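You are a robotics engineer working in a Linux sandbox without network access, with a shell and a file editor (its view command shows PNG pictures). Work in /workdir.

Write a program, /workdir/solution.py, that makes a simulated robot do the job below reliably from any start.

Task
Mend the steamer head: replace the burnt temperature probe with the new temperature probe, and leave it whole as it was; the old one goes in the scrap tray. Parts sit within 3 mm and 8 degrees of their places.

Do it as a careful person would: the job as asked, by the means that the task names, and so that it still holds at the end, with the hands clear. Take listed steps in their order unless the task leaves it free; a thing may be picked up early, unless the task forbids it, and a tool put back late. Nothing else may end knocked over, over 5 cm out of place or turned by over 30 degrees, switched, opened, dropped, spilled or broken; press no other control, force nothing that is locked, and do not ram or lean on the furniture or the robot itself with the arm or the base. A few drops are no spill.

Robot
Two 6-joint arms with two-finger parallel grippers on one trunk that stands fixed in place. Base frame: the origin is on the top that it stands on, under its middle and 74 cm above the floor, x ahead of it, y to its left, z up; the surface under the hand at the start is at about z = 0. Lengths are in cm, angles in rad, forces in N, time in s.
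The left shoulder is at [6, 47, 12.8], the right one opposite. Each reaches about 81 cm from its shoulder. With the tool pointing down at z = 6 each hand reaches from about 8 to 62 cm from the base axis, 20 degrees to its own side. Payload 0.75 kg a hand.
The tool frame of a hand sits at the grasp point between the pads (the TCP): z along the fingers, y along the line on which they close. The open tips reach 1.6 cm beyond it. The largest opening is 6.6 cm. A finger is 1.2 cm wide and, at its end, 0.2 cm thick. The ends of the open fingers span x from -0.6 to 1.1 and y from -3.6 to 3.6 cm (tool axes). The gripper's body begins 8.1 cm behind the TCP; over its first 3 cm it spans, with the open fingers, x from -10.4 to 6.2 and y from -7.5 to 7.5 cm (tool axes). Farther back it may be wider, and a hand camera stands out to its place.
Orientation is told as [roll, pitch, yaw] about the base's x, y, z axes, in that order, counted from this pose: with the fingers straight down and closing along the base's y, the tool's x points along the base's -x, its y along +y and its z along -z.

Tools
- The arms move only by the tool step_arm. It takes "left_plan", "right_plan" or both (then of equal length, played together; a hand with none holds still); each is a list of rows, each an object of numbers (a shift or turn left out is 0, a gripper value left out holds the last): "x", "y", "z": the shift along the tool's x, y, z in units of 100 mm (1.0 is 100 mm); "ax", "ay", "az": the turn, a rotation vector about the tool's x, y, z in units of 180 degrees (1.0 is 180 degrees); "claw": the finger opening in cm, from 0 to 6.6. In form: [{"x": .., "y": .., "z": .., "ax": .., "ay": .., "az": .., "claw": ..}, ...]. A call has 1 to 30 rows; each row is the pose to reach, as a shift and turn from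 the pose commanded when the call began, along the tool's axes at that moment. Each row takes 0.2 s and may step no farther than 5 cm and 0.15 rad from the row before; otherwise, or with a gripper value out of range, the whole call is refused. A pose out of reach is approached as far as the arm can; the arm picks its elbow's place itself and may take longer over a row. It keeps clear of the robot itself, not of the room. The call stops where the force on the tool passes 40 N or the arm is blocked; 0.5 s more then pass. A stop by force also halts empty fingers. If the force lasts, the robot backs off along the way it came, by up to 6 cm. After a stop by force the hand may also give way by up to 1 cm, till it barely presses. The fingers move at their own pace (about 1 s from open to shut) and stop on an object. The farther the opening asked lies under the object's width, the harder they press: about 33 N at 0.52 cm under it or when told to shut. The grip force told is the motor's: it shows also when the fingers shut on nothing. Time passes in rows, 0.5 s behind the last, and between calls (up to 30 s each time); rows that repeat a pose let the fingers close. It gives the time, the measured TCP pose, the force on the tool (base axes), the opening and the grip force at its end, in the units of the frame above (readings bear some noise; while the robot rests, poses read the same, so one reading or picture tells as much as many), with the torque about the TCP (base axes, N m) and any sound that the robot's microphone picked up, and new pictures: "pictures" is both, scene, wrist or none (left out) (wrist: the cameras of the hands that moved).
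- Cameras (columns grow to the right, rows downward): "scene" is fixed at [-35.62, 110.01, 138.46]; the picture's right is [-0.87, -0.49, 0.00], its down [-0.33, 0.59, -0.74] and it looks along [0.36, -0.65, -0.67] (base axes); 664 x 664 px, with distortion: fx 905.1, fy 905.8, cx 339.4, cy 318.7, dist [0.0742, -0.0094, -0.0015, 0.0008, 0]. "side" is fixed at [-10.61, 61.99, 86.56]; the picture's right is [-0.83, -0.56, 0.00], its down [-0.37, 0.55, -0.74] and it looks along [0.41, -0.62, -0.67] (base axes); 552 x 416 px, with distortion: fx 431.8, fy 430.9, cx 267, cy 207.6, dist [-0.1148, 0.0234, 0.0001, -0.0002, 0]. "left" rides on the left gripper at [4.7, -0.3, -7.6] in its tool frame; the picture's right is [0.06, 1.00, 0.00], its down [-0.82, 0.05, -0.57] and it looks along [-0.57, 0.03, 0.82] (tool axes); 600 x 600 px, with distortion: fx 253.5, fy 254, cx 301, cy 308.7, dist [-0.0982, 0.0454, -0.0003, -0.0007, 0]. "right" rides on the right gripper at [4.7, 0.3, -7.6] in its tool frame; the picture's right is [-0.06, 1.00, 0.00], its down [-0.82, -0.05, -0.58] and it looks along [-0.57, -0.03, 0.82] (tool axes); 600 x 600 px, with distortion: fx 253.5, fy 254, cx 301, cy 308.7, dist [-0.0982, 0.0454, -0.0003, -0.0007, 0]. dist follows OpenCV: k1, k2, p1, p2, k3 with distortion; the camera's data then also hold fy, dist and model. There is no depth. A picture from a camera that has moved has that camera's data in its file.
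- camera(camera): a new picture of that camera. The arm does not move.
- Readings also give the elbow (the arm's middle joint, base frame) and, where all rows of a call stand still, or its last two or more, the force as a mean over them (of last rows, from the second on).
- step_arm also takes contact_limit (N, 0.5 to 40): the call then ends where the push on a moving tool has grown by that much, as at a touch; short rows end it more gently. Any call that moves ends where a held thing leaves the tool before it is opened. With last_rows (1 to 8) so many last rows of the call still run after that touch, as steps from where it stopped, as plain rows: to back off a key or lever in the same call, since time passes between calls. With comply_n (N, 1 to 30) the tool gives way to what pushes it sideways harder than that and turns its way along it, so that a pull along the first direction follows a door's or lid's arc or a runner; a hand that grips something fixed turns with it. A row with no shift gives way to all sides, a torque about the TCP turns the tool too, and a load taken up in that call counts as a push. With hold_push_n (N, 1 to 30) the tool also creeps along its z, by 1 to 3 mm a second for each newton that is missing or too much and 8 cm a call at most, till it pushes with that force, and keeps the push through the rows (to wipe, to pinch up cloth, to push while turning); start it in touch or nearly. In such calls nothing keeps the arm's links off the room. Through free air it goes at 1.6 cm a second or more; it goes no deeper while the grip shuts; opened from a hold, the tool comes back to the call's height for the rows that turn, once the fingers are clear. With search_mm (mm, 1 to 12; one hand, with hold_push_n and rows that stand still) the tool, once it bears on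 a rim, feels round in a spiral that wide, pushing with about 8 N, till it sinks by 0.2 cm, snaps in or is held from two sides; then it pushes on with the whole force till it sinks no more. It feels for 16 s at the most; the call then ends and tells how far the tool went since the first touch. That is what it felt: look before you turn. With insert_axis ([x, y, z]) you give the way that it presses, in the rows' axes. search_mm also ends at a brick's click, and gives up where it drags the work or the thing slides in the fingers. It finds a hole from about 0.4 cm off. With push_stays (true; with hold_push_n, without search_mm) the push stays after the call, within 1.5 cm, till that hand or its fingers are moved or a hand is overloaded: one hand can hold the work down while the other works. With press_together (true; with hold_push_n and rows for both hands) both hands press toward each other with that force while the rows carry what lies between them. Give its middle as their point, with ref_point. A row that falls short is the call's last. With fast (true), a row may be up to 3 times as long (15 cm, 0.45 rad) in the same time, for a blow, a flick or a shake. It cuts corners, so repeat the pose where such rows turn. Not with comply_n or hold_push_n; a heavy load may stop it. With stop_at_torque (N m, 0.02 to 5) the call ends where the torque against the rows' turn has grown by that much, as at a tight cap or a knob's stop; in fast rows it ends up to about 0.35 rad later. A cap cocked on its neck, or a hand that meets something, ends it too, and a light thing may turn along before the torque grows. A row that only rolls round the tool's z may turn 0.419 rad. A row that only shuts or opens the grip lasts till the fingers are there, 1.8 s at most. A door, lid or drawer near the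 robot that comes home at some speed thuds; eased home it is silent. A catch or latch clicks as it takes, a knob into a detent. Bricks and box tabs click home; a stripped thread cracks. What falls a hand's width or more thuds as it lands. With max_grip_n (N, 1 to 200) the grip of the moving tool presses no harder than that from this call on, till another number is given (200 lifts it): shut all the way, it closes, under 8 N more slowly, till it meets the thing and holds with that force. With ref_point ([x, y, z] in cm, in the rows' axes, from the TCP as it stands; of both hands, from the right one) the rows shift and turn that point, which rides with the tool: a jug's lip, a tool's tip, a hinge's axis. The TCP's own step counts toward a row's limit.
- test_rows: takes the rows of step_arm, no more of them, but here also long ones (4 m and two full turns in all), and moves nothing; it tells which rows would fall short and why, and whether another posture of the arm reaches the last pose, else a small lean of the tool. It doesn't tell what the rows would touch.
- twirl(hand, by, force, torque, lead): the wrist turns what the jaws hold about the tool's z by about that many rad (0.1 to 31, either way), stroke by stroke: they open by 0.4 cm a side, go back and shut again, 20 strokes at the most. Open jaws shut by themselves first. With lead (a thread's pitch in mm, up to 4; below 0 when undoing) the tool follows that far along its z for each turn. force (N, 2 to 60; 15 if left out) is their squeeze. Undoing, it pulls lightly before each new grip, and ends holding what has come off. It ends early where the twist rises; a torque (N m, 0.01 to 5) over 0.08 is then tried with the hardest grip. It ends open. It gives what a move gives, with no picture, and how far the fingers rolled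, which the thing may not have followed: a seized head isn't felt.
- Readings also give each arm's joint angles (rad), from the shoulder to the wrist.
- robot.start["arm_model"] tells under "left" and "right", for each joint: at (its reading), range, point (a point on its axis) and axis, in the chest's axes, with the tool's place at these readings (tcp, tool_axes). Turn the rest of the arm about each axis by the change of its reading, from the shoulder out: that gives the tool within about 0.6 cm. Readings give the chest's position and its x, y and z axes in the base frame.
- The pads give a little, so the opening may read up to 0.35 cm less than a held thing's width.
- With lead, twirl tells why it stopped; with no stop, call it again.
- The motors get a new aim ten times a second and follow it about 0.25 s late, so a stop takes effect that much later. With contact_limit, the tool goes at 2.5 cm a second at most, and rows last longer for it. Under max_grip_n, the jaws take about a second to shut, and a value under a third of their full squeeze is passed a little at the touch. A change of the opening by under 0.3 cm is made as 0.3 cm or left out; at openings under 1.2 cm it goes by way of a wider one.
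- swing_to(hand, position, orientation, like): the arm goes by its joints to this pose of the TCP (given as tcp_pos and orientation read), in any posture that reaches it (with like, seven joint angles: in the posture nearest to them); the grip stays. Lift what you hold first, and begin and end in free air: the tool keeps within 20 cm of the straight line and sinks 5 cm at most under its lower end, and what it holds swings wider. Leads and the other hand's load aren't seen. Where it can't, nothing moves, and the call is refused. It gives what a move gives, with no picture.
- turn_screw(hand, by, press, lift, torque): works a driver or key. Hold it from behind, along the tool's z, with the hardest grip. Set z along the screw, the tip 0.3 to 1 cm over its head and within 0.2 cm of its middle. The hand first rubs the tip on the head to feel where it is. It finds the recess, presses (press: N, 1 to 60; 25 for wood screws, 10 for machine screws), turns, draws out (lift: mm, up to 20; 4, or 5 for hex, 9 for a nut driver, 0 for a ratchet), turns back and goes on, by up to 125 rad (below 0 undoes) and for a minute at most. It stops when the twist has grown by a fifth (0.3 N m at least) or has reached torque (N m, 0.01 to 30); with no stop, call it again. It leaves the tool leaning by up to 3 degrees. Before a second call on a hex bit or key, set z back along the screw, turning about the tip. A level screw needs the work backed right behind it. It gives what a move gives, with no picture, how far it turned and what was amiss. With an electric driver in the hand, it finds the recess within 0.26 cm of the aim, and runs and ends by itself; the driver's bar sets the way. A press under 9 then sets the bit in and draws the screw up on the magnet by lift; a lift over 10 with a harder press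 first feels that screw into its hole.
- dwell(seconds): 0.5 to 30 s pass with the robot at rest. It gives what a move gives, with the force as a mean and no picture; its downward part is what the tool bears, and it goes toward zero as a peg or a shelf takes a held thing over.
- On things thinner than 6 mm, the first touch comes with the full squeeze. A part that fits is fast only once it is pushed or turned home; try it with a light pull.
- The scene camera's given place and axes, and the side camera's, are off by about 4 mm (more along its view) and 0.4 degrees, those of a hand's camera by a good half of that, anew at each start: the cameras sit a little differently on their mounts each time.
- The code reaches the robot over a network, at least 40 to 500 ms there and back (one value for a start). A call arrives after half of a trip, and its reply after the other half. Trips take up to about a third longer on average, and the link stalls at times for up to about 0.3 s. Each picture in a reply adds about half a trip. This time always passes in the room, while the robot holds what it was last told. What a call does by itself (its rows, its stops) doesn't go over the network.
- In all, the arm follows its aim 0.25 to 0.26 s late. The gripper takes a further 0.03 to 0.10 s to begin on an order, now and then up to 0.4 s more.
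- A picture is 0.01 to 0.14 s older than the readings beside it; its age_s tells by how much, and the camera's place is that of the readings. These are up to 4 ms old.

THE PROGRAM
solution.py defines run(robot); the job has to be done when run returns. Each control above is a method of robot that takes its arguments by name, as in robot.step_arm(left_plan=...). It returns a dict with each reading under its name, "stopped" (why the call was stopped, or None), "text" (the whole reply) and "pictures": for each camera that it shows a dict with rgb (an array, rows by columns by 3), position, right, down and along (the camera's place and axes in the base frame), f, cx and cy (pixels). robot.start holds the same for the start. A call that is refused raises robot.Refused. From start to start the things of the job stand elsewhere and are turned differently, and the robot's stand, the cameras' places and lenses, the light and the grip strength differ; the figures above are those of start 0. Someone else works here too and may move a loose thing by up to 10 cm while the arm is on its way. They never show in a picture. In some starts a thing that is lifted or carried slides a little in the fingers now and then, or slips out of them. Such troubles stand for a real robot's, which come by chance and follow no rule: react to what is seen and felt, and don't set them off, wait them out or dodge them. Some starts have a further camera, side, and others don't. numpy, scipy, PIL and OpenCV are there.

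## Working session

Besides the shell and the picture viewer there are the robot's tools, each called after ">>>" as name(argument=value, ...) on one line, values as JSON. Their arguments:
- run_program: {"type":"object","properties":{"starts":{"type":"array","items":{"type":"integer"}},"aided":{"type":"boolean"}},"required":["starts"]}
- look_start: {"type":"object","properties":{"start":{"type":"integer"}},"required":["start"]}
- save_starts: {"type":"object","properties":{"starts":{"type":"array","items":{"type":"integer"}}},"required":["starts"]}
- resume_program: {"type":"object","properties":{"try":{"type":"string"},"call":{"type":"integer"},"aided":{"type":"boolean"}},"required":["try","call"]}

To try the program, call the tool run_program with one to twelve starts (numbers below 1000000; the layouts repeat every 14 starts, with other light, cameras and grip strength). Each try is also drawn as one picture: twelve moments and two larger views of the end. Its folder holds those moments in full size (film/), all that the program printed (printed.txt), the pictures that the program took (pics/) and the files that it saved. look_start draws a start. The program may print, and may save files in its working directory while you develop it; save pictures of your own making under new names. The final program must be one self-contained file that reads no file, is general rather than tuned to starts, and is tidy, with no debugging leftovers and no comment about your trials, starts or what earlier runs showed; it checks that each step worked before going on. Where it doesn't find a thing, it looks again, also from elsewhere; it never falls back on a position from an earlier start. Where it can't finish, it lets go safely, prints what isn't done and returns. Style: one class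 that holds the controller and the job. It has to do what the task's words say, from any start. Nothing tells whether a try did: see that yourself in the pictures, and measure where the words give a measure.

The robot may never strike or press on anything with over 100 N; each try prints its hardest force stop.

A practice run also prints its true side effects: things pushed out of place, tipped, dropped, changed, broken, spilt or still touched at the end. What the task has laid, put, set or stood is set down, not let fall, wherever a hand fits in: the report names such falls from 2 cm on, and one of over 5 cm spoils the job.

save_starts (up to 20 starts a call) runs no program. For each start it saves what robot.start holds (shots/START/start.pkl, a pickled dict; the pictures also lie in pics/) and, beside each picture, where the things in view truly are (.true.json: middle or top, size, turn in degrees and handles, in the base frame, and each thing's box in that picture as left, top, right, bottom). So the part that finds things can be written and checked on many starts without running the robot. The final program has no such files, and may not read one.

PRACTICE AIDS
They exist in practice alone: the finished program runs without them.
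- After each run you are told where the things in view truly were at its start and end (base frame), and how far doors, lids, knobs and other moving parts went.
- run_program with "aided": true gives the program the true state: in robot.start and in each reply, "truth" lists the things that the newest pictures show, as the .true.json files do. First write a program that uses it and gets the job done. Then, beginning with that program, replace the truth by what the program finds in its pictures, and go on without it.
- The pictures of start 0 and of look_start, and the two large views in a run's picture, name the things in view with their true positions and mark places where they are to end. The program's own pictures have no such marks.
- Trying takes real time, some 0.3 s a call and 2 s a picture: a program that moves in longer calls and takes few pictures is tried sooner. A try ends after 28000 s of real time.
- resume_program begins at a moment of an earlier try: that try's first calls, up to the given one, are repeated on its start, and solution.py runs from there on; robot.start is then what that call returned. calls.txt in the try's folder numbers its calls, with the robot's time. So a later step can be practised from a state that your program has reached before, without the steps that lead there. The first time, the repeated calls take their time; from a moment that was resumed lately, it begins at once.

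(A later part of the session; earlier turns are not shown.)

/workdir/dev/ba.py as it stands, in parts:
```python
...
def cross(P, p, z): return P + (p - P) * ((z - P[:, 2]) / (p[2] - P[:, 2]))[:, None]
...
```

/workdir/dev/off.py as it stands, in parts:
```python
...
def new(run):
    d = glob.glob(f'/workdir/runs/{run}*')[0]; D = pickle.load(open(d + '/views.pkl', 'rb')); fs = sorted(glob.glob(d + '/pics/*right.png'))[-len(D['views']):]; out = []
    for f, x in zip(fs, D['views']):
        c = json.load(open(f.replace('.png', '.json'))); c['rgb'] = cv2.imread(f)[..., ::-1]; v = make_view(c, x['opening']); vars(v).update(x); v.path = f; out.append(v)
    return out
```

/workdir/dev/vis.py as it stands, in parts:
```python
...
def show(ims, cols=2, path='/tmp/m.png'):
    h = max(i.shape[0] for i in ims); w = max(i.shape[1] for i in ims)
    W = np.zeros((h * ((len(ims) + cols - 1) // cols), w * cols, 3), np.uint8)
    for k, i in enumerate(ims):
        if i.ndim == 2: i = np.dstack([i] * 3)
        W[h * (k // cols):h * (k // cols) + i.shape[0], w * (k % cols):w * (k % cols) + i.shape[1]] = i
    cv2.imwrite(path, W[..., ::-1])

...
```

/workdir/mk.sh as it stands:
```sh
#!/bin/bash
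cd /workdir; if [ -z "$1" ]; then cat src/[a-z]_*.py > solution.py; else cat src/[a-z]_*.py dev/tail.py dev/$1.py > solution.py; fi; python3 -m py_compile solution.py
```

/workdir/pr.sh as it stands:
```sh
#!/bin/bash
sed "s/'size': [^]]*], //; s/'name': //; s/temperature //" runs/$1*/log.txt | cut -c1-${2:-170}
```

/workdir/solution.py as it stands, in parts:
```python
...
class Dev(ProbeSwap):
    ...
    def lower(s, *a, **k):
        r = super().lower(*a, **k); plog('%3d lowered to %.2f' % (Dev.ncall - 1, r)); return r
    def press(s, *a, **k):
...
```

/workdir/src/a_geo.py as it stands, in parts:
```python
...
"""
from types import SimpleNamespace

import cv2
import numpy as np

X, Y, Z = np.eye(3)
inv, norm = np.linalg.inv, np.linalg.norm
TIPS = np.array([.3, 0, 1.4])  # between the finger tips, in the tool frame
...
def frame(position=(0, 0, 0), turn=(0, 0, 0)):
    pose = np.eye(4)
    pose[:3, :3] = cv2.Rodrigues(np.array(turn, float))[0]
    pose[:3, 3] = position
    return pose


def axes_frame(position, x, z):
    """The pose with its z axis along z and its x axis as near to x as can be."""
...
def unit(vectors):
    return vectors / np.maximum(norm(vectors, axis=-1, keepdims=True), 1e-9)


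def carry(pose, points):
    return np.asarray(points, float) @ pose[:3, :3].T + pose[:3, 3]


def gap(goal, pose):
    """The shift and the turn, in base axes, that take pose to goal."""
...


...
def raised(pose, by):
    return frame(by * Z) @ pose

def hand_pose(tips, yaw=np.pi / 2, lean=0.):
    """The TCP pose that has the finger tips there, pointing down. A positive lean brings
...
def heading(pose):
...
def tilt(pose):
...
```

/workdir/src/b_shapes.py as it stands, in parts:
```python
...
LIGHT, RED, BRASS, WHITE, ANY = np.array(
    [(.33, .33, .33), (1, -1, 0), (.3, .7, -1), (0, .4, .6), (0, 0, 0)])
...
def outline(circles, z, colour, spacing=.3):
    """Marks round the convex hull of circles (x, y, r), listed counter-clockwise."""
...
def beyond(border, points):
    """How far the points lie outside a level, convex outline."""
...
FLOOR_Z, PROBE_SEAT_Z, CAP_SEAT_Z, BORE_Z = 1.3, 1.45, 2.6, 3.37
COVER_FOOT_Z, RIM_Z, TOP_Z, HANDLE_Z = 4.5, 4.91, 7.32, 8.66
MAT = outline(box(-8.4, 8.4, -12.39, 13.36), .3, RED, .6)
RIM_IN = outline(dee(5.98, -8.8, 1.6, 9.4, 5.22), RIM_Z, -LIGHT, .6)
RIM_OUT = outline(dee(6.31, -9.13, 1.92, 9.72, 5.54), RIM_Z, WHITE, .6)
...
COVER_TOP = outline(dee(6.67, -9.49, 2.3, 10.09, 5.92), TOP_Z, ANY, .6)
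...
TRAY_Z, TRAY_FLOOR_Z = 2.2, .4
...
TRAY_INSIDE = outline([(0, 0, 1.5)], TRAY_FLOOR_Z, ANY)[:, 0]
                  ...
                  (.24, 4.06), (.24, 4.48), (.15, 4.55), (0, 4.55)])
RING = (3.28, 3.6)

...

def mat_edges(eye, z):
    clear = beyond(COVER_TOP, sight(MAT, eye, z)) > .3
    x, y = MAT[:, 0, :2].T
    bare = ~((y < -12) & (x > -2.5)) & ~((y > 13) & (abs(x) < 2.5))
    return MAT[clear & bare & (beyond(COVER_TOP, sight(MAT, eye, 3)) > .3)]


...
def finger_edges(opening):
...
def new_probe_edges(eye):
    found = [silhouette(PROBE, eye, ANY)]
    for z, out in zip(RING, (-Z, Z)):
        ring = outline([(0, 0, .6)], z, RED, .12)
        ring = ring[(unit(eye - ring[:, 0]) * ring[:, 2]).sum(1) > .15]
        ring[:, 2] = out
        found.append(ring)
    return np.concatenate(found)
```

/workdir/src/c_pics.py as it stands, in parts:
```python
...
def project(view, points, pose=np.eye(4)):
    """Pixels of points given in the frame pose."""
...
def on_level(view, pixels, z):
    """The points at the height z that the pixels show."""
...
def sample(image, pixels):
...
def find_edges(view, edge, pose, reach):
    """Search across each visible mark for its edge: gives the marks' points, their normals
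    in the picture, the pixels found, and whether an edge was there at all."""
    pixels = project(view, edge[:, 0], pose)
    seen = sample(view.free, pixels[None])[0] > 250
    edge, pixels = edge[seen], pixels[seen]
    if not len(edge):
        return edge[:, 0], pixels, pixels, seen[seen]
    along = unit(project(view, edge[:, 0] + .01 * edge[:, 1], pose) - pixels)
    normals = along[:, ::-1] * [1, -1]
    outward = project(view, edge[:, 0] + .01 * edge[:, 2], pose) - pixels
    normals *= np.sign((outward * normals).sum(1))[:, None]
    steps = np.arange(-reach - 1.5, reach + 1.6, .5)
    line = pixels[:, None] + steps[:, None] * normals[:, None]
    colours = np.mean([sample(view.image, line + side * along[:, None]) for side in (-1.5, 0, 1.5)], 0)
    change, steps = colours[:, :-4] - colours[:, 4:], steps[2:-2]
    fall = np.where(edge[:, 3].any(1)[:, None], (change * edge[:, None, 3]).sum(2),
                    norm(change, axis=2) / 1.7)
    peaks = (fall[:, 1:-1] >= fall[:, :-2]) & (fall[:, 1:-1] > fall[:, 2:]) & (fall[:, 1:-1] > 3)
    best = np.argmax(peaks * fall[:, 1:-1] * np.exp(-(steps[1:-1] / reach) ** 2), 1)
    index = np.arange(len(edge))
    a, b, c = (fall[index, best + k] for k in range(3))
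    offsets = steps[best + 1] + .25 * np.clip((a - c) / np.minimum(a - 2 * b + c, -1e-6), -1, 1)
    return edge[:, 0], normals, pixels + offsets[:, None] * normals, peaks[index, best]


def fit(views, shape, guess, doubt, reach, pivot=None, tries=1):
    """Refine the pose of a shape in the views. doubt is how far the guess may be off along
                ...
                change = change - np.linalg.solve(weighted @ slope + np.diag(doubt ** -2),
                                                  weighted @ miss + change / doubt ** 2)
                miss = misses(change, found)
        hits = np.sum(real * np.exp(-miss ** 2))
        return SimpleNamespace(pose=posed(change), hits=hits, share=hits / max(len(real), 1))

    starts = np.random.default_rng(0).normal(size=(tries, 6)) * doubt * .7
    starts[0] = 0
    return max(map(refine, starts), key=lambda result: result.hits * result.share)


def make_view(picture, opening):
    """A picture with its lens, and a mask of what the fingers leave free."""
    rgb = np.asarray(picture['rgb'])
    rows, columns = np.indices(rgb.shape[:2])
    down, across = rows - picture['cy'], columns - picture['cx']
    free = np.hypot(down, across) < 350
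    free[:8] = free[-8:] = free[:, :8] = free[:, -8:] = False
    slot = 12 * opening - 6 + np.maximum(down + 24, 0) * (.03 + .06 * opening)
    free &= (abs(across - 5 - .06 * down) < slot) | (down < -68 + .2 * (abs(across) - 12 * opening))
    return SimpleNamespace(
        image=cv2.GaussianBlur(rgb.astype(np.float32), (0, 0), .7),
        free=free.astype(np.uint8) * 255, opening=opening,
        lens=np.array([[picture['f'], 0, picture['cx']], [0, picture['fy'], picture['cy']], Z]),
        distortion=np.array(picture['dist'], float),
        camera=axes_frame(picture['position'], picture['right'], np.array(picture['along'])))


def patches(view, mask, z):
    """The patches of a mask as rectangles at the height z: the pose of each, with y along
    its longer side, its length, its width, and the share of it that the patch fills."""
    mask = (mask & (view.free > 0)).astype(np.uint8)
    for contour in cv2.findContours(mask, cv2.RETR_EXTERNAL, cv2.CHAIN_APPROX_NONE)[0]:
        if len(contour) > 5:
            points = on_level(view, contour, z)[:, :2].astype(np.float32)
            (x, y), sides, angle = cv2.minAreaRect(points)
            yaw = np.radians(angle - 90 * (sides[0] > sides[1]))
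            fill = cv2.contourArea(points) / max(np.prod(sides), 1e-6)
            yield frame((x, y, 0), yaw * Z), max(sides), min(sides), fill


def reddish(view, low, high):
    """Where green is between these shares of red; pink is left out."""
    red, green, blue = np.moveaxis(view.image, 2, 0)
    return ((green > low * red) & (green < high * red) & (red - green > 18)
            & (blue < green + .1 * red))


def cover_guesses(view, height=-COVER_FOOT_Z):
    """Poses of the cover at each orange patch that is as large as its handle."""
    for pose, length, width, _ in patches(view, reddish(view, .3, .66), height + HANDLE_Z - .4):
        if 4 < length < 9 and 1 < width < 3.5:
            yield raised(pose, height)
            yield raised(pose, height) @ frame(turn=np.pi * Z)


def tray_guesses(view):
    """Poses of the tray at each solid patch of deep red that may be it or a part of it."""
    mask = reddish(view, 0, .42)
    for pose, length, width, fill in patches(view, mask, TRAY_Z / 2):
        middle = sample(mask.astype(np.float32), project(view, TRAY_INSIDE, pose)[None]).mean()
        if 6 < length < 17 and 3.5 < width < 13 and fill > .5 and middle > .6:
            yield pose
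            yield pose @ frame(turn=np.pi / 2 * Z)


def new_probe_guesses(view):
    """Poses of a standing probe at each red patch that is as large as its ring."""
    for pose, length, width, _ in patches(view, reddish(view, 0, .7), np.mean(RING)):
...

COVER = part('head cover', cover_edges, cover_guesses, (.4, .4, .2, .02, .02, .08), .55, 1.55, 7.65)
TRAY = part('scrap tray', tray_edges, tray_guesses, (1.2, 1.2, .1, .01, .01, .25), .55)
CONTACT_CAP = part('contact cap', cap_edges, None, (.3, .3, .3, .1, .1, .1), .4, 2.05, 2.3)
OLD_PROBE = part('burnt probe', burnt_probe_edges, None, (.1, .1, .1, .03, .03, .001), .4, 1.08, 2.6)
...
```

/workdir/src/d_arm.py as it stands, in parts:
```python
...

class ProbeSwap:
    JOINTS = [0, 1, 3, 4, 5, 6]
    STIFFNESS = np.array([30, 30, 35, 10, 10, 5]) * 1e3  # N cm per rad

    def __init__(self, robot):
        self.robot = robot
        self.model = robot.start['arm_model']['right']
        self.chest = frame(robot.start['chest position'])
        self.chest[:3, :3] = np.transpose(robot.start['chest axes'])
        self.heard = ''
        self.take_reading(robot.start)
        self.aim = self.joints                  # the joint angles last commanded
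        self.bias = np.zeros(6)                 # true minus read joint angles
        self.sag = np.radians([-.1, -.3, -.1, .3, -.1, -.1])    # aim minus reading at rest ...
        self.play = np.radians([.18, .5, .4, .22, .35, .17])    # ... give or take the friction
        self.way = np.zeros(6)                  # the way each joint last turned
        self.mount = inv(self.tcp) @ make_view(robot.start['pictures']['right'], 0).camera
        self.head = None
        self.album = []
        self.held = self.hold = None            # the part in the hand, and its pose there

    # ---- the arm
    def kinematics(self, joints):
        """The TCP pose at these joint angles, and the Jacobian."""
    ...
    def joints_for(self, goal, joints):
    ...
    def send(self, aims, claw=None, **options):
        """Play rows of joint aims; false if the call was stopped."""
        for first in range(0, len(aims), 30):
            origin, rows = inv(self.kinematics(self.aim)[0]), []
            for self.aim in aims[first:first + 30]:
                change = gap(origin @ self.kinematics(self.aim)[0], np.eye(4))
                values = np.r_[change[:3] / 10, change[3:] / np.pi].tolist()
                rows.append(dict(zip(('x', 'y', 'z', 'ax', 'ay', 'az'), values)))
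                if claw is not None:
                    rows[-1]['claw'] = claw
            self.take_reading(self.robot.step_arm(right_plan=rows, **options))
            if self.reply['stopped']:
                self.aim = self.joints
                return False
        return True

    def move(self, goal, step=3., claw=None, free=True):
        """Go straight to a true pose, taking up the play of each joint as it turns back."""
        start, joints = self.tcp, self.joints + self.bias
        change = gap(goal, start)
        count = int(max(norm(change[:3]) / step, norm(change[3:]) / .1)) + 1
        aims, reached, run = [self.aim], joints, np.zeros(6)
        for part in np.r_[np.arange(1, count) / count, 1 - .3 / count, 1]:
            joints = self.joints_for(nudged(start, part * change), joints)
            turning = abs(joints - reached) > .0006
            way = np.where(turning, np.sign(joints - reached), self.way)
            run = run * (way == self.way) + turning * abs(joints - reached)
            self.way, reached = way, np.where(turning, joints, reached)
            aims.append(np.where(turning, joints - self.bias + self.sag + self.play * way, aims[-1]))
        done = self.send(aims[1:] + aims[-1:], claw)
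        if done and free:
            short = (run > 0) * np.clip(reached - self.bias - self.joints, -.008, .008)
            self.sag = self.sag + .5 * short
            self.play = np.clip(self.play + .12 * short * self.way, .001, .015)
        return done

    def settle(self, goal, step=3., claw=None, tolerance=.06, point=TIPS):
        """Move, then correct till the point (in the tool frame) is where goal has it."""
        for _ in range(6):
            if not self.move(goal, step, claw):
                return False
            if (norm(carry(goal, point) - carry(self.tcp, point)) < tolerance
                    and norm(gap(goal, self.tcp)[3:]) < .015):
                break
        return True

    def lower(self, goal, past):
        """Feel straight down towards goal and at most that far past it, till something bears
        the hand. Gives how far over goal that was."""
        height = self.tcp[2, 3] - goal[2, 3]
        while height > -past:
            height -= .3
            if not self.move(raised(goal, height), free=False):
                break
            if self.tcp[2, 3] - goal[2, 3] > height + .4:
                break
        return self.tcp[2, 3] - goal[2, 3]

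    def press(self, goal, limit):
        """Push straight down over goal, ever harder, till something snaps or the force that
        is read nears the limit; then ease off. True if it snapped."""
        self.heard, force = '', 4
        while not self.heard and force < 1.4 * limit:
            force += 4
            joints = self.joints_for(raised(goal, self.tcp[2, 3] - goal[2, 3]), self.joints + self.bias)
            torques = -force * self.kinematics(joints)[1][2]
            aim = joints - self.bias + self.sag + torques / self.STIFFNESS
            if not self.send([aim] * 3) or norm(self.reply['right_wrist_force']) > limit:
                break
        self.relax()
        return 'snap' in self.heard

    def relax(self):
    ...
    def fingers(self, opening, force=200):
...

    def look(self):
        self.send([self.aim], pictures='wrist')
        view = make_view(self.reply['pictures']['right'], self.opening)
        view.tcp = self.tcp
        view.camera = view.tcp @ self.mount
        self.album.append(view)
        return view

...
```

View /tmp/m.png

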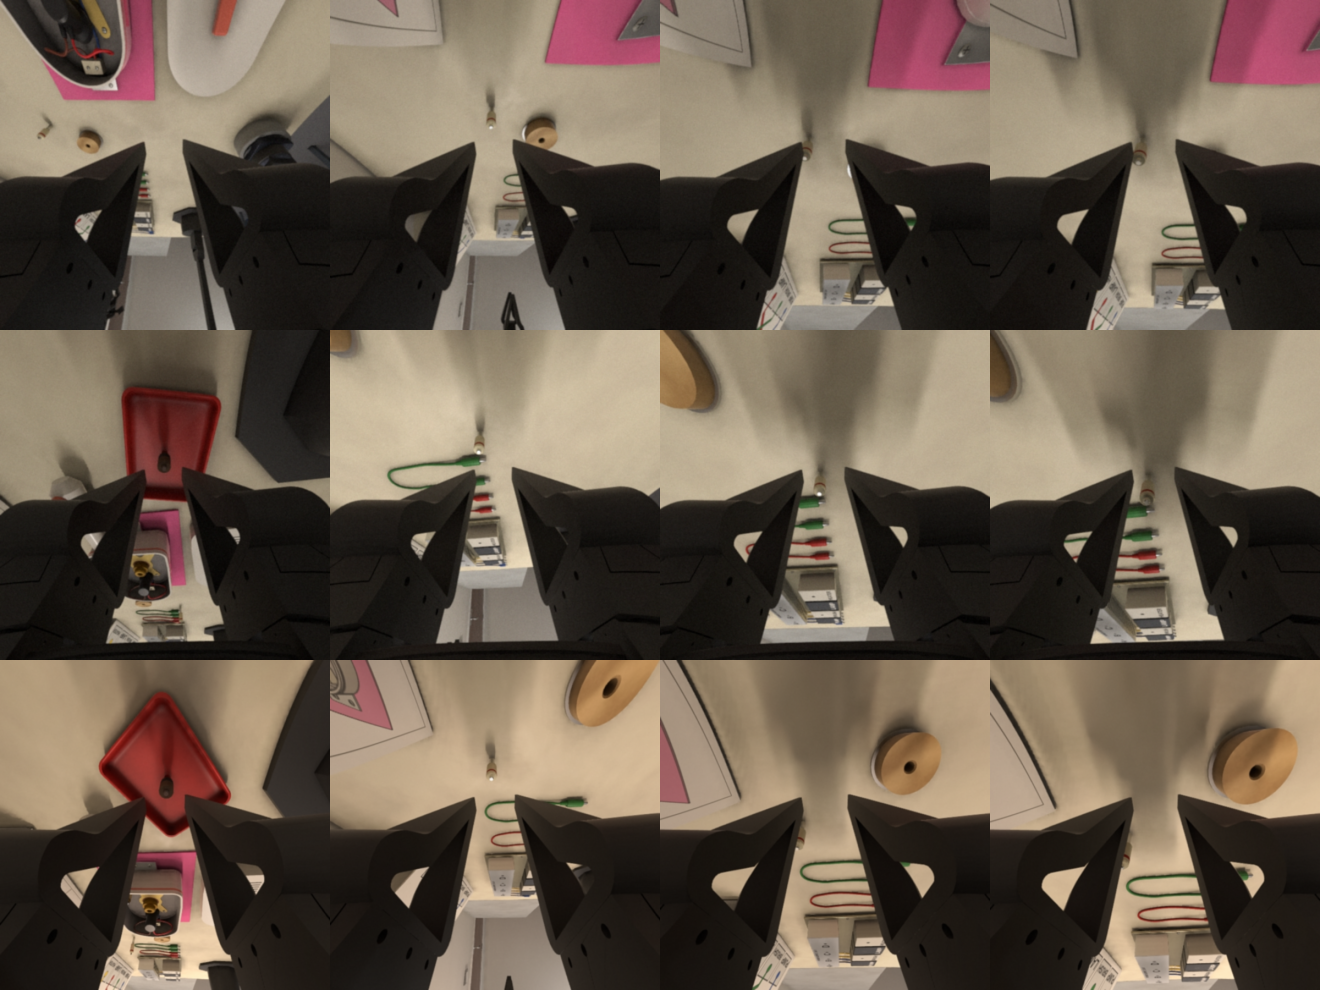

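```bash
cd /workdir
python3 - <<'E'
s=open('src/c_pics.py').read()
s=s.replace("slot = 12 * opening - 6 +","slot = 12 * opening - 3 +")
s=s[:s.index('def patches')]
s+='''def patches(view, mask, z):
    """The patches of a mask as rectangles at the height z: the pose of each on the table,
    with y along its longer side, its length and its width."""
    mask = (mask & (view.free > 0)).astype(np.uint8)
    for contour in cv2.findContours(mask, cv2.RETR_EXTERNAL, cv2.CHAIN_APPROX_NONE)[0]:
        if len(contour) > 5:
            points = on_level(view, contour, z)[:, :2].astype(np.float32)
            (x, y), sides, angle = cv2.minAreaRect(points)
            yaw = np.radians(angle - 90 * (sides[0] > sides[1]))
            if x < 52 and norm((x, y) - view.camera[:2, 3]) < 32:
                yield frame((x, y, 0), yaw * Z), max(sides), min(sides)


def reddish(view, low, high):
    """Where green is between these shares of red; pink is left out."""
    red, green, blue = np.moveaxis(view.image, 2, 0)
    return ((green > low * red) & (green < high * red) & (red - green > 18)
            & (blue < green + .1 * red))


def cover_guesses(view, heights=(-COVER_FOOT_Z, -1.5, 1.5)):
    """Poses of the cover at each orange patch that is as large as its handle."""
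    for height in heights:
        for pose, length, width in patches(view, reddish(view, .3, .66), height + HANDLE_Z - .4):
            if 4 < length < 8.5 and 1 < width < 3.5:
                yield raised(pose, height)
                yield raised(pose, height) @ frame(turn=np.pi * Z)


def tray_guesses(view):
    """Poses of the tray at each solid patch of deep red that may be it or a part of it."""
    mask = reddish(view, 0, .42)
    for pose, length, width in patches(view, mask, TRAY_Z / 2):
        middle = sample(mask.astype(np.float32), project(view, TRAY_INSIDE, pose)[None]).mean()
        if 6 < length < 17 and 3.5 < width < 13 and middle > .5:
            yield pose
            yield pose @ frame(turn=np.pi / 2 * Z)


def new_probe_guesses(view):
    """Poses of the probe, standing or lying, at each red streak as large as its ring."""
    red, green, blue = np.moveaxis(view.image, 2, 0)
    redness = (red - np.maximum(green, blue)) / (red + 15)
    mask = cv2.morphologyEx(redness, cv2.MORPH_TOPHAT, np.ones((11, 11))) > .13
    for pose, length, width in patches(view, mask, RING_Z):
        if .6 < length < 2 and width < 1.1:
            yield frame(pose[:3, 3] + .4 * unit((pose[:3, 3] - view.camera[:3, 3]) * [1, 1, 0]))
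    for z in (.7, FLOOR_Z + .7):
        for pose, length, width in patches(view, mask, z + .3):
            if .7 < length < 2 and width < .9:
                for side in (1, -1):
                    yield pose @ frame(z * Z, side * np.pi / 2 * Y) @ frame(-RING_Z * Z)


def dark_guesses(views, profile, middles, axes, count=12):
    """Of the given middles and axes of a dark, turned part, the poses that the views bear
    out best: dark all over, and lighter all round."""
    length = profile[-1, 1]
    heights = length * np.linspace(.1, .9, 5)
    radii = np.interp(heights, profile[1:-1, 1], profile[1:-1, 0])[:, None]
    spines = middles[:, None] + (heights - length / 2)[:, None] * axes[:, None]
    score = 0
    for view in views:
        light = np.log(np.where(view.free > 0, view.image.mean(2), 50) + 10)
        ray = unit(middles - view.camera[:3, 3])
        side = unit(np.cross(axes, ray))[:, None]
        ahead = np.cross(ray, side[:, 0]) * .35
        bulge = ahead / .35 * abs((axes * ray).sum(1))[:, None]
        ends = np.stack([middles + way * (axes * length / 2 + ahead + bulge * radii[end])
                         for way, end in ((1, -1), (-1, 0))], 1)
        inside = np.concatenate([spines + k * radii * side for k in (-.65, 0, .65)], 1)
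        around = np.concatenate([spines + k * (radii + .3) * side for k in (-1, 1)] + [ends], 1)
        inside, around = (sample(light, project(view, points)) for points in (inside, around))
        level = inside.mean(1) + inside.std(1)
        score = score + np.clip(around - level[:, None], -.3, .5).mean(1) - .3 * level
    for _ in range(count):
        best = np.argmax(score)
        yield axes_frame(middles[best] - axes[best] * length / 2, X + .01 * Y, axes[best])
        score[(norm(middles - middles[best], axis=1) < 1) & (axes @ axes[best] > .85)] = -np.inf


def part(name, edges, guesses, middle, share, width=0., grip=0.):
    """middle is the height of its middle, share the least part of its edges that must show,
    width the opening of the fingers on it and grip the height of their tips."""
    return SimpleNamespace(name=name, edges=edges, guesses=guesses, middle=middle * Z, share=share,
                           width=width, grip=grip, pose=None)


'''
open('src/c_pics.py','w').write(s)
s=open('src/b_shapes.py').read()
s=s.replace("RING = (3.28, 3.6)","RING_Z, RING_WIDTH = 3.44, .32")
s=s.replace('''    for z, out in zip(RING, (-Z, Z)):
        ring = outline([(0, 0, .6)], z, RED, .12)
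''','''    for way in (-1, 1):
        ring = outline([(0, 0, .6)], RING_Z + way * RING_WIDTH / 2, RED, .12)
''').replace("ring[:, 2] = out\n","ring[:, 2] = way * Z\n")
s=s.replace('''def mat_edges''','''def hand_points(opening):
    """Corners of the fingers and of the gripper's body, in the tool frame."""
    tip = np.array([(-.1, 0, 1.4), (.7, 0, 1.4), (-.1, .25, 1.4), (.7, .25, 1.4)])
    root = np.array([(-1.7, .4, -3), (1.8, .4, -3), (-1.7, 2, -3), (1.8, 2, -3)])
    finger = np.concatenate(np.linspace(tip, root, 9)) + opening / 2 * Y
    body = [(x, y, -8.1) for x in np.linspace(-10.4, 6.2, 9) for y in np.linspace(-7.5, 7.5, 9)]
    return np.concatenate([finger, finger * [1, -1, 1], body])


def ground(points):
    """The height of the open head, or of the table, under points in the head's frame."""
    x, y = points[:, :2].T
    radius = np.hypot(x, y)
    return np.select([beyond(RIM_OUT, points) > .3, beyond(RIM_IN, points) > -.1, radius < 1,
                      radius < 1.6, (x > 2.2) & (y < -2.6), (abs(x) < 1.4) & (y > 6.9)],
                     [.3 * (beyond(MAT, points) < 0), RIM_Z, BORE_Z, CAP_SEAT_Z, 4, 3], FLOOR_Z)


def mat_edges''')
open('src/b_shapes.py','w').write(s)

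s=open('src/d_arm.py').read()
s=s.replace('''class ProbeSwap:''','''class Mishap(Exception):
    """Something went amiss; the step is begun again, with a new look."""


class ProbeSwap:''')
s=s.replace('''        self.head = None
        self.album = []
        self.held = self.hold = None            # the part in the hand, and its pose there
''','''        self.shoulder = carry(self.chest, self.model['point'][1])
        self.album = []                         # the latest views
        self.head, self.head_edges = None, closed_head_edges
        self.cover = part('head cover', cover_edges, cover_guesses, 8, .55, 1.52, 7.65)
        self.cap = part('contact cap', cap_edges, None, 2, .4, 2.02, 2.3)
        self.old = part('burnt probe', burnt_probe_edges, None, 2.4, .35, 1.06, 2.6)
        self.new = part('new probe', new_probe_edges, new_probe_guesses, 2.4, .5, 1.06, 2.8)
        self.tray = part('scrap tray', tray_edges, tray_guesses, 1, .5)
        self.held = self.hold = None            # the part in the hand, and its pose there
        self.snapped = False
''')
s=s.replace('''            if self.reply['stopped']:
                self.aim = self.joints
                return False
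''','''            if self.reply['stopped']:
                self.aim = self.joints
            if self.held and self.opening < self.held.width - .4 or 'left' in str(self.reply['stopped']):
                raise Mishap('a part slipped out of the fingers')
            if self.reply['stopped']:
                return False
''')
s=s.replace('''        if done and free:
''','''        if free:
            if not done:
                raise Mishap('the hand met something on its way')
''')
a=s.index('    def settle('); b=s.index('    def lower(')
s=s[:a]+'''    def settle(self, goal, step=3., tolerance=.15, point=TIPS):
        """Move, then correct till the point (in the tool frame) is where goal has it."""
        for _ in range(5):
            self.move(goal, step)
            if (norm(carry(goal, point) - carry(self.tcp, point)) < tolerance
                    and norm(gap(goal, self.tcp)[3:]) < .02):
                break

    def travel(self, goal, height=11.5, claw=None):
        """Go across with the finger tips at least that high, unless goal is close by."""
        start = self.tcp
        if norm(carry(goal, TIPS)[:2] - carry(start, TIPS)[:2]) > 2.5:
            for pose in (start, goal):
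                lacking = height - carry(pose, TIPS)[2]
                if lacking > .3:
                    self.move(raised(pose, lacking))
        self.move(goal, claw=claw)

    def reaches(self, goal):
        """Whether the arm takes this pose with its elbow and its wrist well bent."""
        bearing = self.bearing(goal[:3, 3])
        joints = self.joints_for(goal, np.array([bearing, .3, 1.6, 0, 1, bearing - heading(goal)]))
        low, high = np.transpose(self.model['range'])[:, self.JOINTS]
        return (norm(gap(goal, self.kinematics(joints)[0])) < .01 and joints[2] > .8
                and joints[4] > .3 and np.all((joints > low + .15) & (joints < high - .15)))

    def bearing(self, point):
        return np.arctan2(*(point - self.shoulder)[1::-1])

'''+s[b:]
s=s.replace("            height -= .3\n","            height -= .6 if height > 1.2 else .3\n")
s=s.replace('''        self.heard, force = '', 4
        while not self.heard and force < 1.4 * limit:
            force += 4
''','''        force = 7
        while 'snap' not in self.heard and force < 1.6 * limit:
            force += 5
''')
a=s.index('    def look(')
s=s[:a]+'''    def snapshot(self):
        self.send([self.aim], pictures='wrist')
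        view = make_view(self.reply['pictures']['right'], self.opening)
        view.tcp = self.tcp
        view.camera = view.tcp @ self.mount
        return view

    def look(self):
        """A new view. Where it shows the head, that corrects the joint readings."""
        view = self.snapshot()
        if self.head_edges and norm(carry(view.tcp, TIPS)[:2] - self.head[:2, 3]) < 11:
            found = fit([view], self.head_edges, self.head, (.25, .015), 9, view.camera, 12)
            found = fit([view], self.head_edges, found.pose, (.25, .015), 3, view.camera)
            if found.share > .55 and found.hits > 70:
                self.correct(view, found.pose)
        self.album = self.album[-11:] + [view]
        return view

    def correct(self, view, head_seen):
        view.tcp = self.head @ inv(head_seen) @ view.tcp
        view.camera = view.tcp @ self.mount
        self.bias = self.joints_for(view.tcp, self.joints + self.bias) - self.joints

    def calibrate_camera(self):
        """Find where the camera truly sits on the hand, from the outline of the fingers."""
        views = []
        for opening in (1.5, 4, 6.6):
            self.fingers(opening)
            view = self.snapshot()
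            view.free[:], view.camera = 255, self.mount
            view.shape = lambda eye, opening=self.opening: finger_edges(opening)
            views.append(view)
        found = fit(views, None, np.eye(4), (.2, .2, .5, .004, .004, .004), 14, self.mount, 8)
        if found.share < .5:
            raise Mishap('the fingers do not show clearly')
        self.mount = inv(found.pose) @ self.mount

'''
open('src/d_arm.py','w').write(s)
E
cat > src/e_job.py <<'E'
    # ---- finding things

    def sweep(self):
        """Go through the poses from which the table is searched."""
        for y, z, lean in ((-10, 13, -.45), (2, 13, -.45), (-38, 19, 0), (-24, 19, -.2),
                           (-18, 13, -.45), (-46, 19, 0), (-4, 19, 0), (11, 13, -.6)):
            for x in (35, 22):
                pose = hand_pose((x, y, z), lean=lean)
                if self.reaches(pose):
                    self.travel(pose, 13, None if self.held else 6.6)
                    yield

    def head_in(self, view):
        """The pose at which the closed head shows in a view, or None."""
        fits = [fit([view], closed_head_edges, guess, (.4, .035), 12, view.camera, 10)
                for guess in cover_guesses(view, [0])]
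        found = best(fits, .6, 120)
        return found and fit([view], closed_head_edges, found.pose, (.4, .035), 3, view.camera).pose

    def survey(self):
        """Find the head, and with it the errors of the joint readings."""
        self.travel(hand_pose((30, -25, 20), 0))
        self.calibrate_camera()
        for _ in chain([None], self.sweep()):
            head = self.head_in(self.snapshot())
            if head is not None:
                break
        else:
            raise Mishap('the steamer head was not found')
        head, sightings = frame((*head[:2, 3], 0), heading(head) * Z), []
        for tips, yaw in (((-2, -6, 18), 0), ((-2, 8, 18), 0), ((-9, 3, 19), np.pi / 2)):
            self.travel(head @ hand_pose(tips, yaw))
            view = self.snapshot()
            seen = self.head_in(view)
            if seen is not None:
                sightings.append((view, seen, self.joints))
        if not sightings or sightings[-1][0] is not view:
            raise Mishap('the steamer head does not show clearly')

        def strain(change):
            """Small where one small set of joint errors explains all the sightings."""
            pose = head @ frame((*change[:2], 0), change[2] * Z)
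            biases = np.array([self.joints_for(pose @ inv(seen) @ view.tcp, joints) - joints
                               for view, seen, joints in sightings]) * [4, 3, 2, 1, 1, 1]
            return np.r_[biases.mean(0), 10 * (biases - biases.mean(0)).ravel()]

        change = least_squares(strain, np.zeros(3)).x
        self.head = self.cover.pose = head @ frame((*change[:2], 0), change[2] * Z)
        self.cap.pose, self.old.pose = raised(self.head, CAP_SEAT_Z), raised(self.head, PROBE_SEAT_Z)
        for view, seen, _ in sightings:
            self.correct(view, seen)
            self.album.append(view)
        return True

    def doubt(self, part, pose):
        """How far a rough pose of the part may be off, along and about its own axes."""
        if part is self.tray:
            return 1.2, 1.2, .1, .01, .01, .25
        if part is self.cover:
            return .6, .6, .8, .15, .15, .12
        if part is self.cap:
            return .5, .5, .3, .15, .15, .2
        if tilt(pose) < .1:
            return .4, .4, .15, .02, .02, .001
        return .4, .4, .4, .15, .15, .001

    def spot(self, part, views, guesses):
        """The pose of a part near one of the guesses, or None."""
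        fits = [fit(views, part.edges, guess, self.doubt(part, guess), 9, tries=8) for guess in guesses]
        found = best(fits, part.share * .8, 20)
        return found and found.pose

    def inspect(self, part, hint):
        """Two views of a place, from different sides."""
        middle = carry(hint, part.middle)
        bearing, views = self.bearing(middle), []
        height = max(middle[2] + 5.5, 9) + 5 * (part is self.tray)
        for yaw in (bearing - .7, min(bearing + .7, np.pi / 2)):
            for lean, back in ((-.25, 0), (-.45, 2), (-.6, 6), (-.7, 12)):
                tips = np.r_[middle[:2], height] - back * frame(turn=bearing * Z)[:3, 0]
                tips[0] = min(tips[0], 39)
                if self.reaches(hand_pose(tips, yaw, lean)):
                    self.travel(hand_pose(tips, yaw, lean), claw=None if self.held else 6.6)
                    views.append(self.look())
                    break
        return views

    def confirm(self, part, views, hint):
        """The pose of the part near the hint if every view bears it out, else None."""
        pose = self.spot(part, views, [hint]) if views else None
        for view in views if pose is not None else ():
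            found = fit([view], part.edges, pose, (.12, .01), 5, tries=4)
            if found.share < part.share:
                return None
        return None if pose is None else found.pose

    def hints(self, part):
        """Poses at which the part may be: where it last was, then wherever it seems to show."""
        if part.pose is not None:
            yield part.pose
        for view in chain(self.album[::-1], (self.look() for _ in self.sweep())):
            if part.guesses:
                yield self.spot(part, [view], part.guesses(view))

    def locate(self, part):
        """Find a part and see it from two sides; gives its pose."""
        refuted = []
        for hint in self.hints(part):
            if hint is not None and all(norm(gap(hint, old)) > 1 for old in refuted):
                part.pose = self.confirm(part, self.inspect(part, hint), hint)
                if part.pose is not None:
                    return part.pose
                refuted.append(hint)
        raise Mishap(f'the {part.name} was not found')

    # ---- handling

    def fits(self, tcp, opening):
        """Whether the hand has room at a pose, and the arm reaches it."""
        points = carry(inv(self.head) @ tcp, hand_points(opening))
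        return (points[:, 2] > ground(points)).all() and self.reaches(tcp)

    def choose_grip(self, part, leans, spins, goal=None):
        """The hand's pose on a part. leans from its axis and spins about it come in order of
        preference; the hand must also fit when the part is at goal."""
        options = []
        for (rank, lean), spin in product(enumerate(leans), spins):
            grip = hand_pose(part.grip * Z, np.pi / 2 + spin, lean) @ frame(.4 * abs(np.sin(lean)) * Z)
            tcp = part.pose @ grip
            slant, yaw = np.pi - tilt(tcp), heading(tcp)
            if slant < .9 and -.5 < yaw < 2.6:
                options.append((.2 * rank + slant ** 2 + .3 * abs(yaw - np.pi / 2), spin, grip))
        for _, spin, grip in sorted(options, key=lambda option: option[0]):
            if part in (self.old, self.new):
                pose, grip = part.pose @ frame(turn=spin * Z), frame(turn=-spin * Z) @ grip
            else:
                pose = part.pose
            if (all(self.fits(pose @ grip @ frame(-back * Z), part.width + 1.5) for back in (0, 2, 4.5))
                    and self.reaches(raised(pose @ grip, 6))
                    and (goal is None or self.fits(goal @ grip, part.width + 1))):
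                part.pose = pose
                return grip

    def take(self, part, grip):
        """Grip a part, looking at it once more on the way."""
        if grip is None:
            raise Mishap(f'the hand cannot get at the {part.name}')
        self.travel(part.pose @ grip @ frame(-4.5 * Z), claw=part.width + 2)
        self.settle(part.pose @ grip @ frame(-2.6 * Z), tolerance=.2)
        found = fit([self.look()], part.edges, part.pose, (.1, .1, .06, .008, .008, .008), 7, tries=8)
        if found.share > part.share:
            part.pose = found.pose
        elif part.guesses:
            raise Mishap(f'the {part.name} is not where it was')
        self.settle(part.pose @ grip, 1, .12)
        self.fingers(0)
        if abs(self.opening - part.width) > .3:
            raise Mishap(f'the {part.name} was not gripped')
        self.held, self.hold = part, inv(self.tcp) @ part.pose

    def check_hold(self):
        """Look how the part now sits in the fingers."""
        view = self.look()
        found = fit([view], self.held.edges, view.tcp @ self.hold, (.2, .06, .25, .02, .06, .03), 7,
                    view.tcp @ frame(TIPS - Z), 12)
        if found.share > self.held.share * .8:
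            self.hold = inv(view.tcp) @ found.pose
        return found

    def holding_at(self, pose):
        """The TCP pose that brings the held part to pose."""
        return pose @ inv(self.hold)

    def bring(self, pose):
        self.move(self.holding_at(pose), 2)

    def lift(self, height):
        """Draw the held part straight up, off its seat if it has one, till its frame is that high."""
        start = self.tcp
        for rise in np.arange(.7, 2.6, .3):
            self.move(raised(start, rise), free=False)
            if self.tcp[2, 3] > start[2, 3] + .45:
                break
        else:
            raise Mishap(f'the {self.held.name} does not come off')
        self.move(raised(start, max(height - (start @ self.hold)[2, 3], 1.5)), 1.5)

    def release(self):
        part, self.held = self.held, None
        self.relax()
        part.pose = self.tcp @ self.hold
        self.fingers(part.width + 1.6)
        self.move(self.tcp @ frame(-3.5 * Z), 1)

    def set_down(self, pose):
        self.settle(self.holding_at(raised(pose, .9)), 1.5, .25)
        self.lower(self.holding_at(pose), 1)
        self.release()

    def seat(self, pose, depth, snaps):
        """Lower the held part that deep into its seat, press it till it snaps, and let go."""
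        for _ in range(3):
            self.settle(self.holding_at(raised(pose, depth + 1)), 1.5, .25)
            self.check_hold()
            self.settle(self.holding_at(raised(pose, depth + .35)), 1, .1, self.hold[:3, 3])
            self.heard = ''
            height = self.lower(self.holding_at(pose), .6)
            if height > .4:
                self.check_hold()
                height = (self.tcp @ self.hold)[2, 3] - pose[2, 3]
            if height < .7 and (not snaps or self.press(self.holding_at(pose), 34)):
                self.snapped = snaps
                return self.release()
        raise Mishap(f'the {self.held.name} does not go home')

    def back_off(self):
        """Let go of what is held, once it rests on something, and raise the hand."""
        if self.held:
            self.held.pose = self.tcp @ self.hold
            if self.opening > self.held.width - .4:
                self.lower(self.tcp, 9)
                self.release()
        self.held = None
        self.relax()
        self.fingers(max(self.opening, 2.6))
        self.move(raised(self.tcp, max(13 - carry(self.tcp, TIPS)[2], 1)), 1.5, free=False)

    def at_home(self, part, height, shift, turn):
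        """Whether a part is within that shift and turn of its seat."""
        pose = inv(raised(self.head, height)) @ part.pose
        angle = tilt(pose) if part in (self.old, self.new) else norm(gap(pose, np.eye(4))[3:])
        return norm(carry(pose, part.middle) - part.middle) < shift and angle < turn

    # ---- the steps: each looks, and gives True if it sees its work done; else it acts

    def remove_cover(self):
        cover = self.cover
        if not self.at_home(cover, 0, .01, .01):
            pose = inv(self.head) @ self.locate(cover)
            if tilt(pose) < .1 and beyond(RIM_OUT, carry(pose, COVER_TOP[:, 0])).min() > 0:
                self.head_edges = open_head_edges
                return True
        place = self.head @ frame((-16.6, 0, -COVER_FOOT_Z))
        self.take(cover, self.choose_grip(cover, [0], [0, np.pi]))
        self.head_edges = None
        self.lift(2.8)
        self.bring(raised(place, COVER_FOOT_Z + 2.8))
        self.set_down(place)

    def remove_cap(self):
        cap = self.cap
        axis = carry(inv(self.head) @ self.locate(cap), np.outer(range(5), Z))
        if norm(axis[:, :2], axis=1).min() > 1.8:
            return True
        place = self.head @ frame((0, 4.4, FLOOR_Z))
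        self.take(cap, self.choose_grip(cap, [0], [0]))
        self.lift(6.8)
        self.bring(raised(place, 6.8 - FLOOR_Z))
        self.set_down(place)
        cap.pose = place @ frame((0, -.5, .55), .38 * X)

    def scrap_old_probe(self):
        old = self.old
        tray = self.locate(self.tray)
        if norm(self.locate(old)[:2, 3] - tray[:2, 3]) < 3:
            return True
        self.take(old, self.choose_grip(old, [0], [0]))
        self.lift(5.8)
        place = frame(tray[:3, 3] + TRAY_FLOOR_Z * Z)
        self.bring(raised(place, 5.4))
        self.set_down(place)

    def fit_new_probe(self):
        new, home = self.new, raised(self.head, PROBE_SEAT_Z)
        self.locate(new)
        if self.at_home(new, PROBE_SEAT_Z, .35, .12):
            return True
        spins = np.arange(-np.pi, np.pi, np.pi / 12)
        self.take(new, self.choose_grip(new, [-.3, -.45, -.6, -.75], spins, home))
        self.lift(2)
        self.bring(frame((*new.pose[:2, 3], 7)) @ frame(turn=heading(new.pose) * Z))
        self.bring(raised(self.head, 7))
        self.seat(home, BORE_Z - PROBE_SEAT_Z, False)

    def refit_cap(self):
        cap, home = self.cap, raised(self.head, CAP_SEAT_Z)
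        self.locate(cap)
        if self.snapped and self.at_home(cap, CAP_SEAT_Z, .28, .12):
            self.snapped = False
            return True
        self.take(cap, self.choose_grip(cap, [0, .25, -.25, .5, -.5, .75, -.75], [0], home))
        self.lift(0)
        self.bring(self.head @ frame((0, 4, 6.9)))
        self.bring(raised(self.head, 6.9))
        self.seat(home, 3.5, True)

    def refit_cover(self):
        cover = self.cover
        self.locate(cover)
        if self.snapped and self.at_home(cover, 0, .28, .1):
            return True
        self.take(cover, self.choose_grip(cover, [0], [0, np.pi], self.head))
        self.head_edges = None
        self.lift(3)
        self.bring(raised(self.head, 3))
        self.seat(self.head, .5, True)

    def run(self):
        steps = [(self.survey, 'find the steamer head'),
                 (self.remove_cover, 'take off the cover'),
                 (self.remove_cap, 'pull off the contact cap'),
                 (self.scrap_old_probe, 'put the burnt probe in the scrap tray'),
                 (self.fit_new_probe, 'put in the new probe'),
                 (self.refit_cap, 'press on the contact cap'),
                 (self.refit_cover, 'press on the cover')]
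        while steps and self.carry_out(*steps[0]):
            steps.pop(0)
        self.back_off()
        print('Not done: ' + '; '.join(text for _, text in steps) if steps else 'The head is mended.')

    def carry_out(self, step, text):
        for _ in range(6):
            try:
                if step():
                    return True
            except Mishap as mishap:
                print(f'On the way to {text}: {mishap}.')
                self.back_off()
        return False


def run(robot):
    ProbeSwap(robot).run()
E
python3 - <<'E'
s=open('/workdir/src/a_geo.py').read()
s=s.replace("from types import SimpleNamespace\n\nimport cv2\nimport numpy as np\n","from itertools import chain, product\nfrom types import SimpleNamespace\n\nimport cv2\nimport numpy as np\nfrom scipy.optimize import least_squares\n")
open('/workdir/src/a_geo.py','w').write(s)
s=open('/workdir/src/c_pics.py').read()
s=s.replace('''    return max(map(refine, starts), key=lambda result: result.hits * result.share)
''','''    return best(map(refine, starts))


def best(fits, share=0, hits=0):
    """The best of the fits that are that good, or None."""
    return max((found for found in fits if found.share >= share and found.hits >= hits),
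               key=lambda found: found.hits * found.share, default=None)
''')
s=s.replace("        best = np.argmax(peaks","        peak = np.argmax(peaks").replace("    best = np.argmax(peaks","    peak = np.argmax(peaks").replace("fall[index, best + k]","fall[index, peak + k]").replace("steps[best + 1]","steps[peak + 1]").replace("peaks[index, best]","peaks[index, peak]")
s=s.replace("best = np.argmax(score)","top = np.argmax(score)").replace("[best]","[top]")
open('/workdir/src/c_pics.py','w').write(s)
s=open('/workdir/src/e_job.py').read()
s=s.replace("part in (self.old, self.new)","(part is self.old or part is self.new)")
open('/workdir/src/e_job.py','w').write(s)
E
cat > dev/tail.py <<'E'


# ======== dev only
import pickle, time
np.set_printoptions(precision=2, suppress=True, linewidth=220)
def plog(*a):
    with open('log.txt', 'a') as f: print(*a, file=f)
def n(): return '%3d' % (Dev.ncall - 1)
class Dev(ProbeSwap):
    views = []; truth = {}; ncall = 0; forces = []; verbose = False; drops = {}; count = {}
    def take_reading(s, reply):
        super().take_reading(reply); Dev.ncall += 1; s.forces.append([round(f) for f in reply['right_wrist_force']])
        for t in reply.get('truth') or []: s.truth[t['name']] = dict(t, at=Dev.ncall - 1)
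        if reply.get('heard') or reply.get('stopped'): plog(n(), '!! t', reply['time'], reply.get('heard'), str(reply.get('stopped'))[:90], 'at', carry(s.kinematics(s.joints)[0], TIPS))
    def move(s, goal, *a, **k):
        r = super().move(goal, *a, **k)
        if s.verbose:
            e = gap(s.tcp @ frame(TIPS), goal @ frame(TIPS))
            plog(n(), 'mv', carry(goal, TIPS), 'err', e[:3], np.degrees(e[3:]).round(1), 'F', s.reply['right_wrist_force'], 'op', s.opening)
        return r
    def snapshot(s):
        v = super().snapshot(); v.n = Dev.ncall - 1; v.truth = s.reply.get('truth'); v.head = s.head; v.held = s.held and s.held.name; v.hold = s.hold; s.views.append(v); return v
    def correct(s, view, *a):
        t = s.tcp; super().correct(view, *a); e = gap(s.tcp @ frame(TIPS), t @ frame(TIPS))
        if norm(e[:3]) > .2: plog(n(), 'fix jump', e[:3], np.degrees(e[3:]).round(1), 'bias', np.degrees(s.bias).round(1))
    def cmp(s, part, T):
        if T is None: return 'None'
        c = {'head cover': (0, .3, 6.7), 'contact cap': (0, .2, 2), 'scrap tray': (0, 0, 1.1)}.get(part.name, (0, 0, 2.3)); T = frame((31.6, -21, 0)) @ inv(s.head) @ T
        out = '%s tilt %.0f yaw %.0f' % (carry(T, c), np.degrees(tilt(T)), np.degrees(heading(T)) - 90)
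        for k, t in s.truth.items():
            if k.replace('temperature ', '') == part.name: out += ' | true@%d %s %s %s' % (t['at'], t['centre'], t['tilt'], t['yaw'])
        return out
    def confirm(s, part, views, hint):
        r = super().confirm(part, views, hint)
        sh = [round(fit([v], part.edges, hint if r is None else r, (.12, .01), 5, tries=4).share, 2) for v in views]
        plog(n(), 'confirm', part.name, 'ok' if r is not None else 'NO', list(map(float, sh)), s.cmp(part, hint if r is None else r)); return r
    def check_hold(s):
        h = s.hold; r = super().check_hold(); e = gap(s.hold, h)
        plog(n(), 'hold %.2f %d' % (r.share, r.hits), 'change', e[:3], np.degrees(e[3:]).round(1), s.cmp(s.held, s.tcp @ s.hold)); return r
    def lower(s, *a, **k):
        r = super().lower(*a, **k); plog(n(), 'lowered to %.2f' % r); return r
    def press(s, *a, **k):
        s.forces = []; r = super().press(*a, **k); plog(n(), 'pressed', r, gap(s.tcp, a[0])[:3], s.forces[-3:-1]); return r
    def take(s, part, grip):
        super().take(part, grip); plog(n(), 'taken', part.name, s.opening, 'slant %.2f yaw %.2f' % (np.pi - tilt(s.tcp), heading(s.tcp)), s.cmp(part, part.pose))
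    def carry_out(s, step, text):
        plog(n(), '====', text, 't', s.reply['time']); s.step = step.__name__
        def wrapped():
            try: return step()
            except Mishap as m: plog(n(), 'MISHAP', m); raise
        return super().carry_out(wrapped, text)
    def save(s):
        out = [{k: x for k, x in vars(v).items() if k not in ('image', 'free', 'shape')} for v in s.views]
        pickle.dump(dict(views=out, head=s.head, mount=s.mount), open('views.pkl', 'wb'))
E
cat > dev/y2.py <<'E'
def run(robot):
    s = Dev(robot)
    try: s.run()
    except Exception:
        import traceback; plog(traceback.format_exc()); print('CRASH')
    finally: plog(n(), 'end t', s.reply['time'], 'head', s.head[:3, 3], '%.1f' % np.degrees(heading(s.head)), 'cpu %.0f' % time.process_time()); s.save()
E
./mk.sh y2
```

```text
(no output)
```

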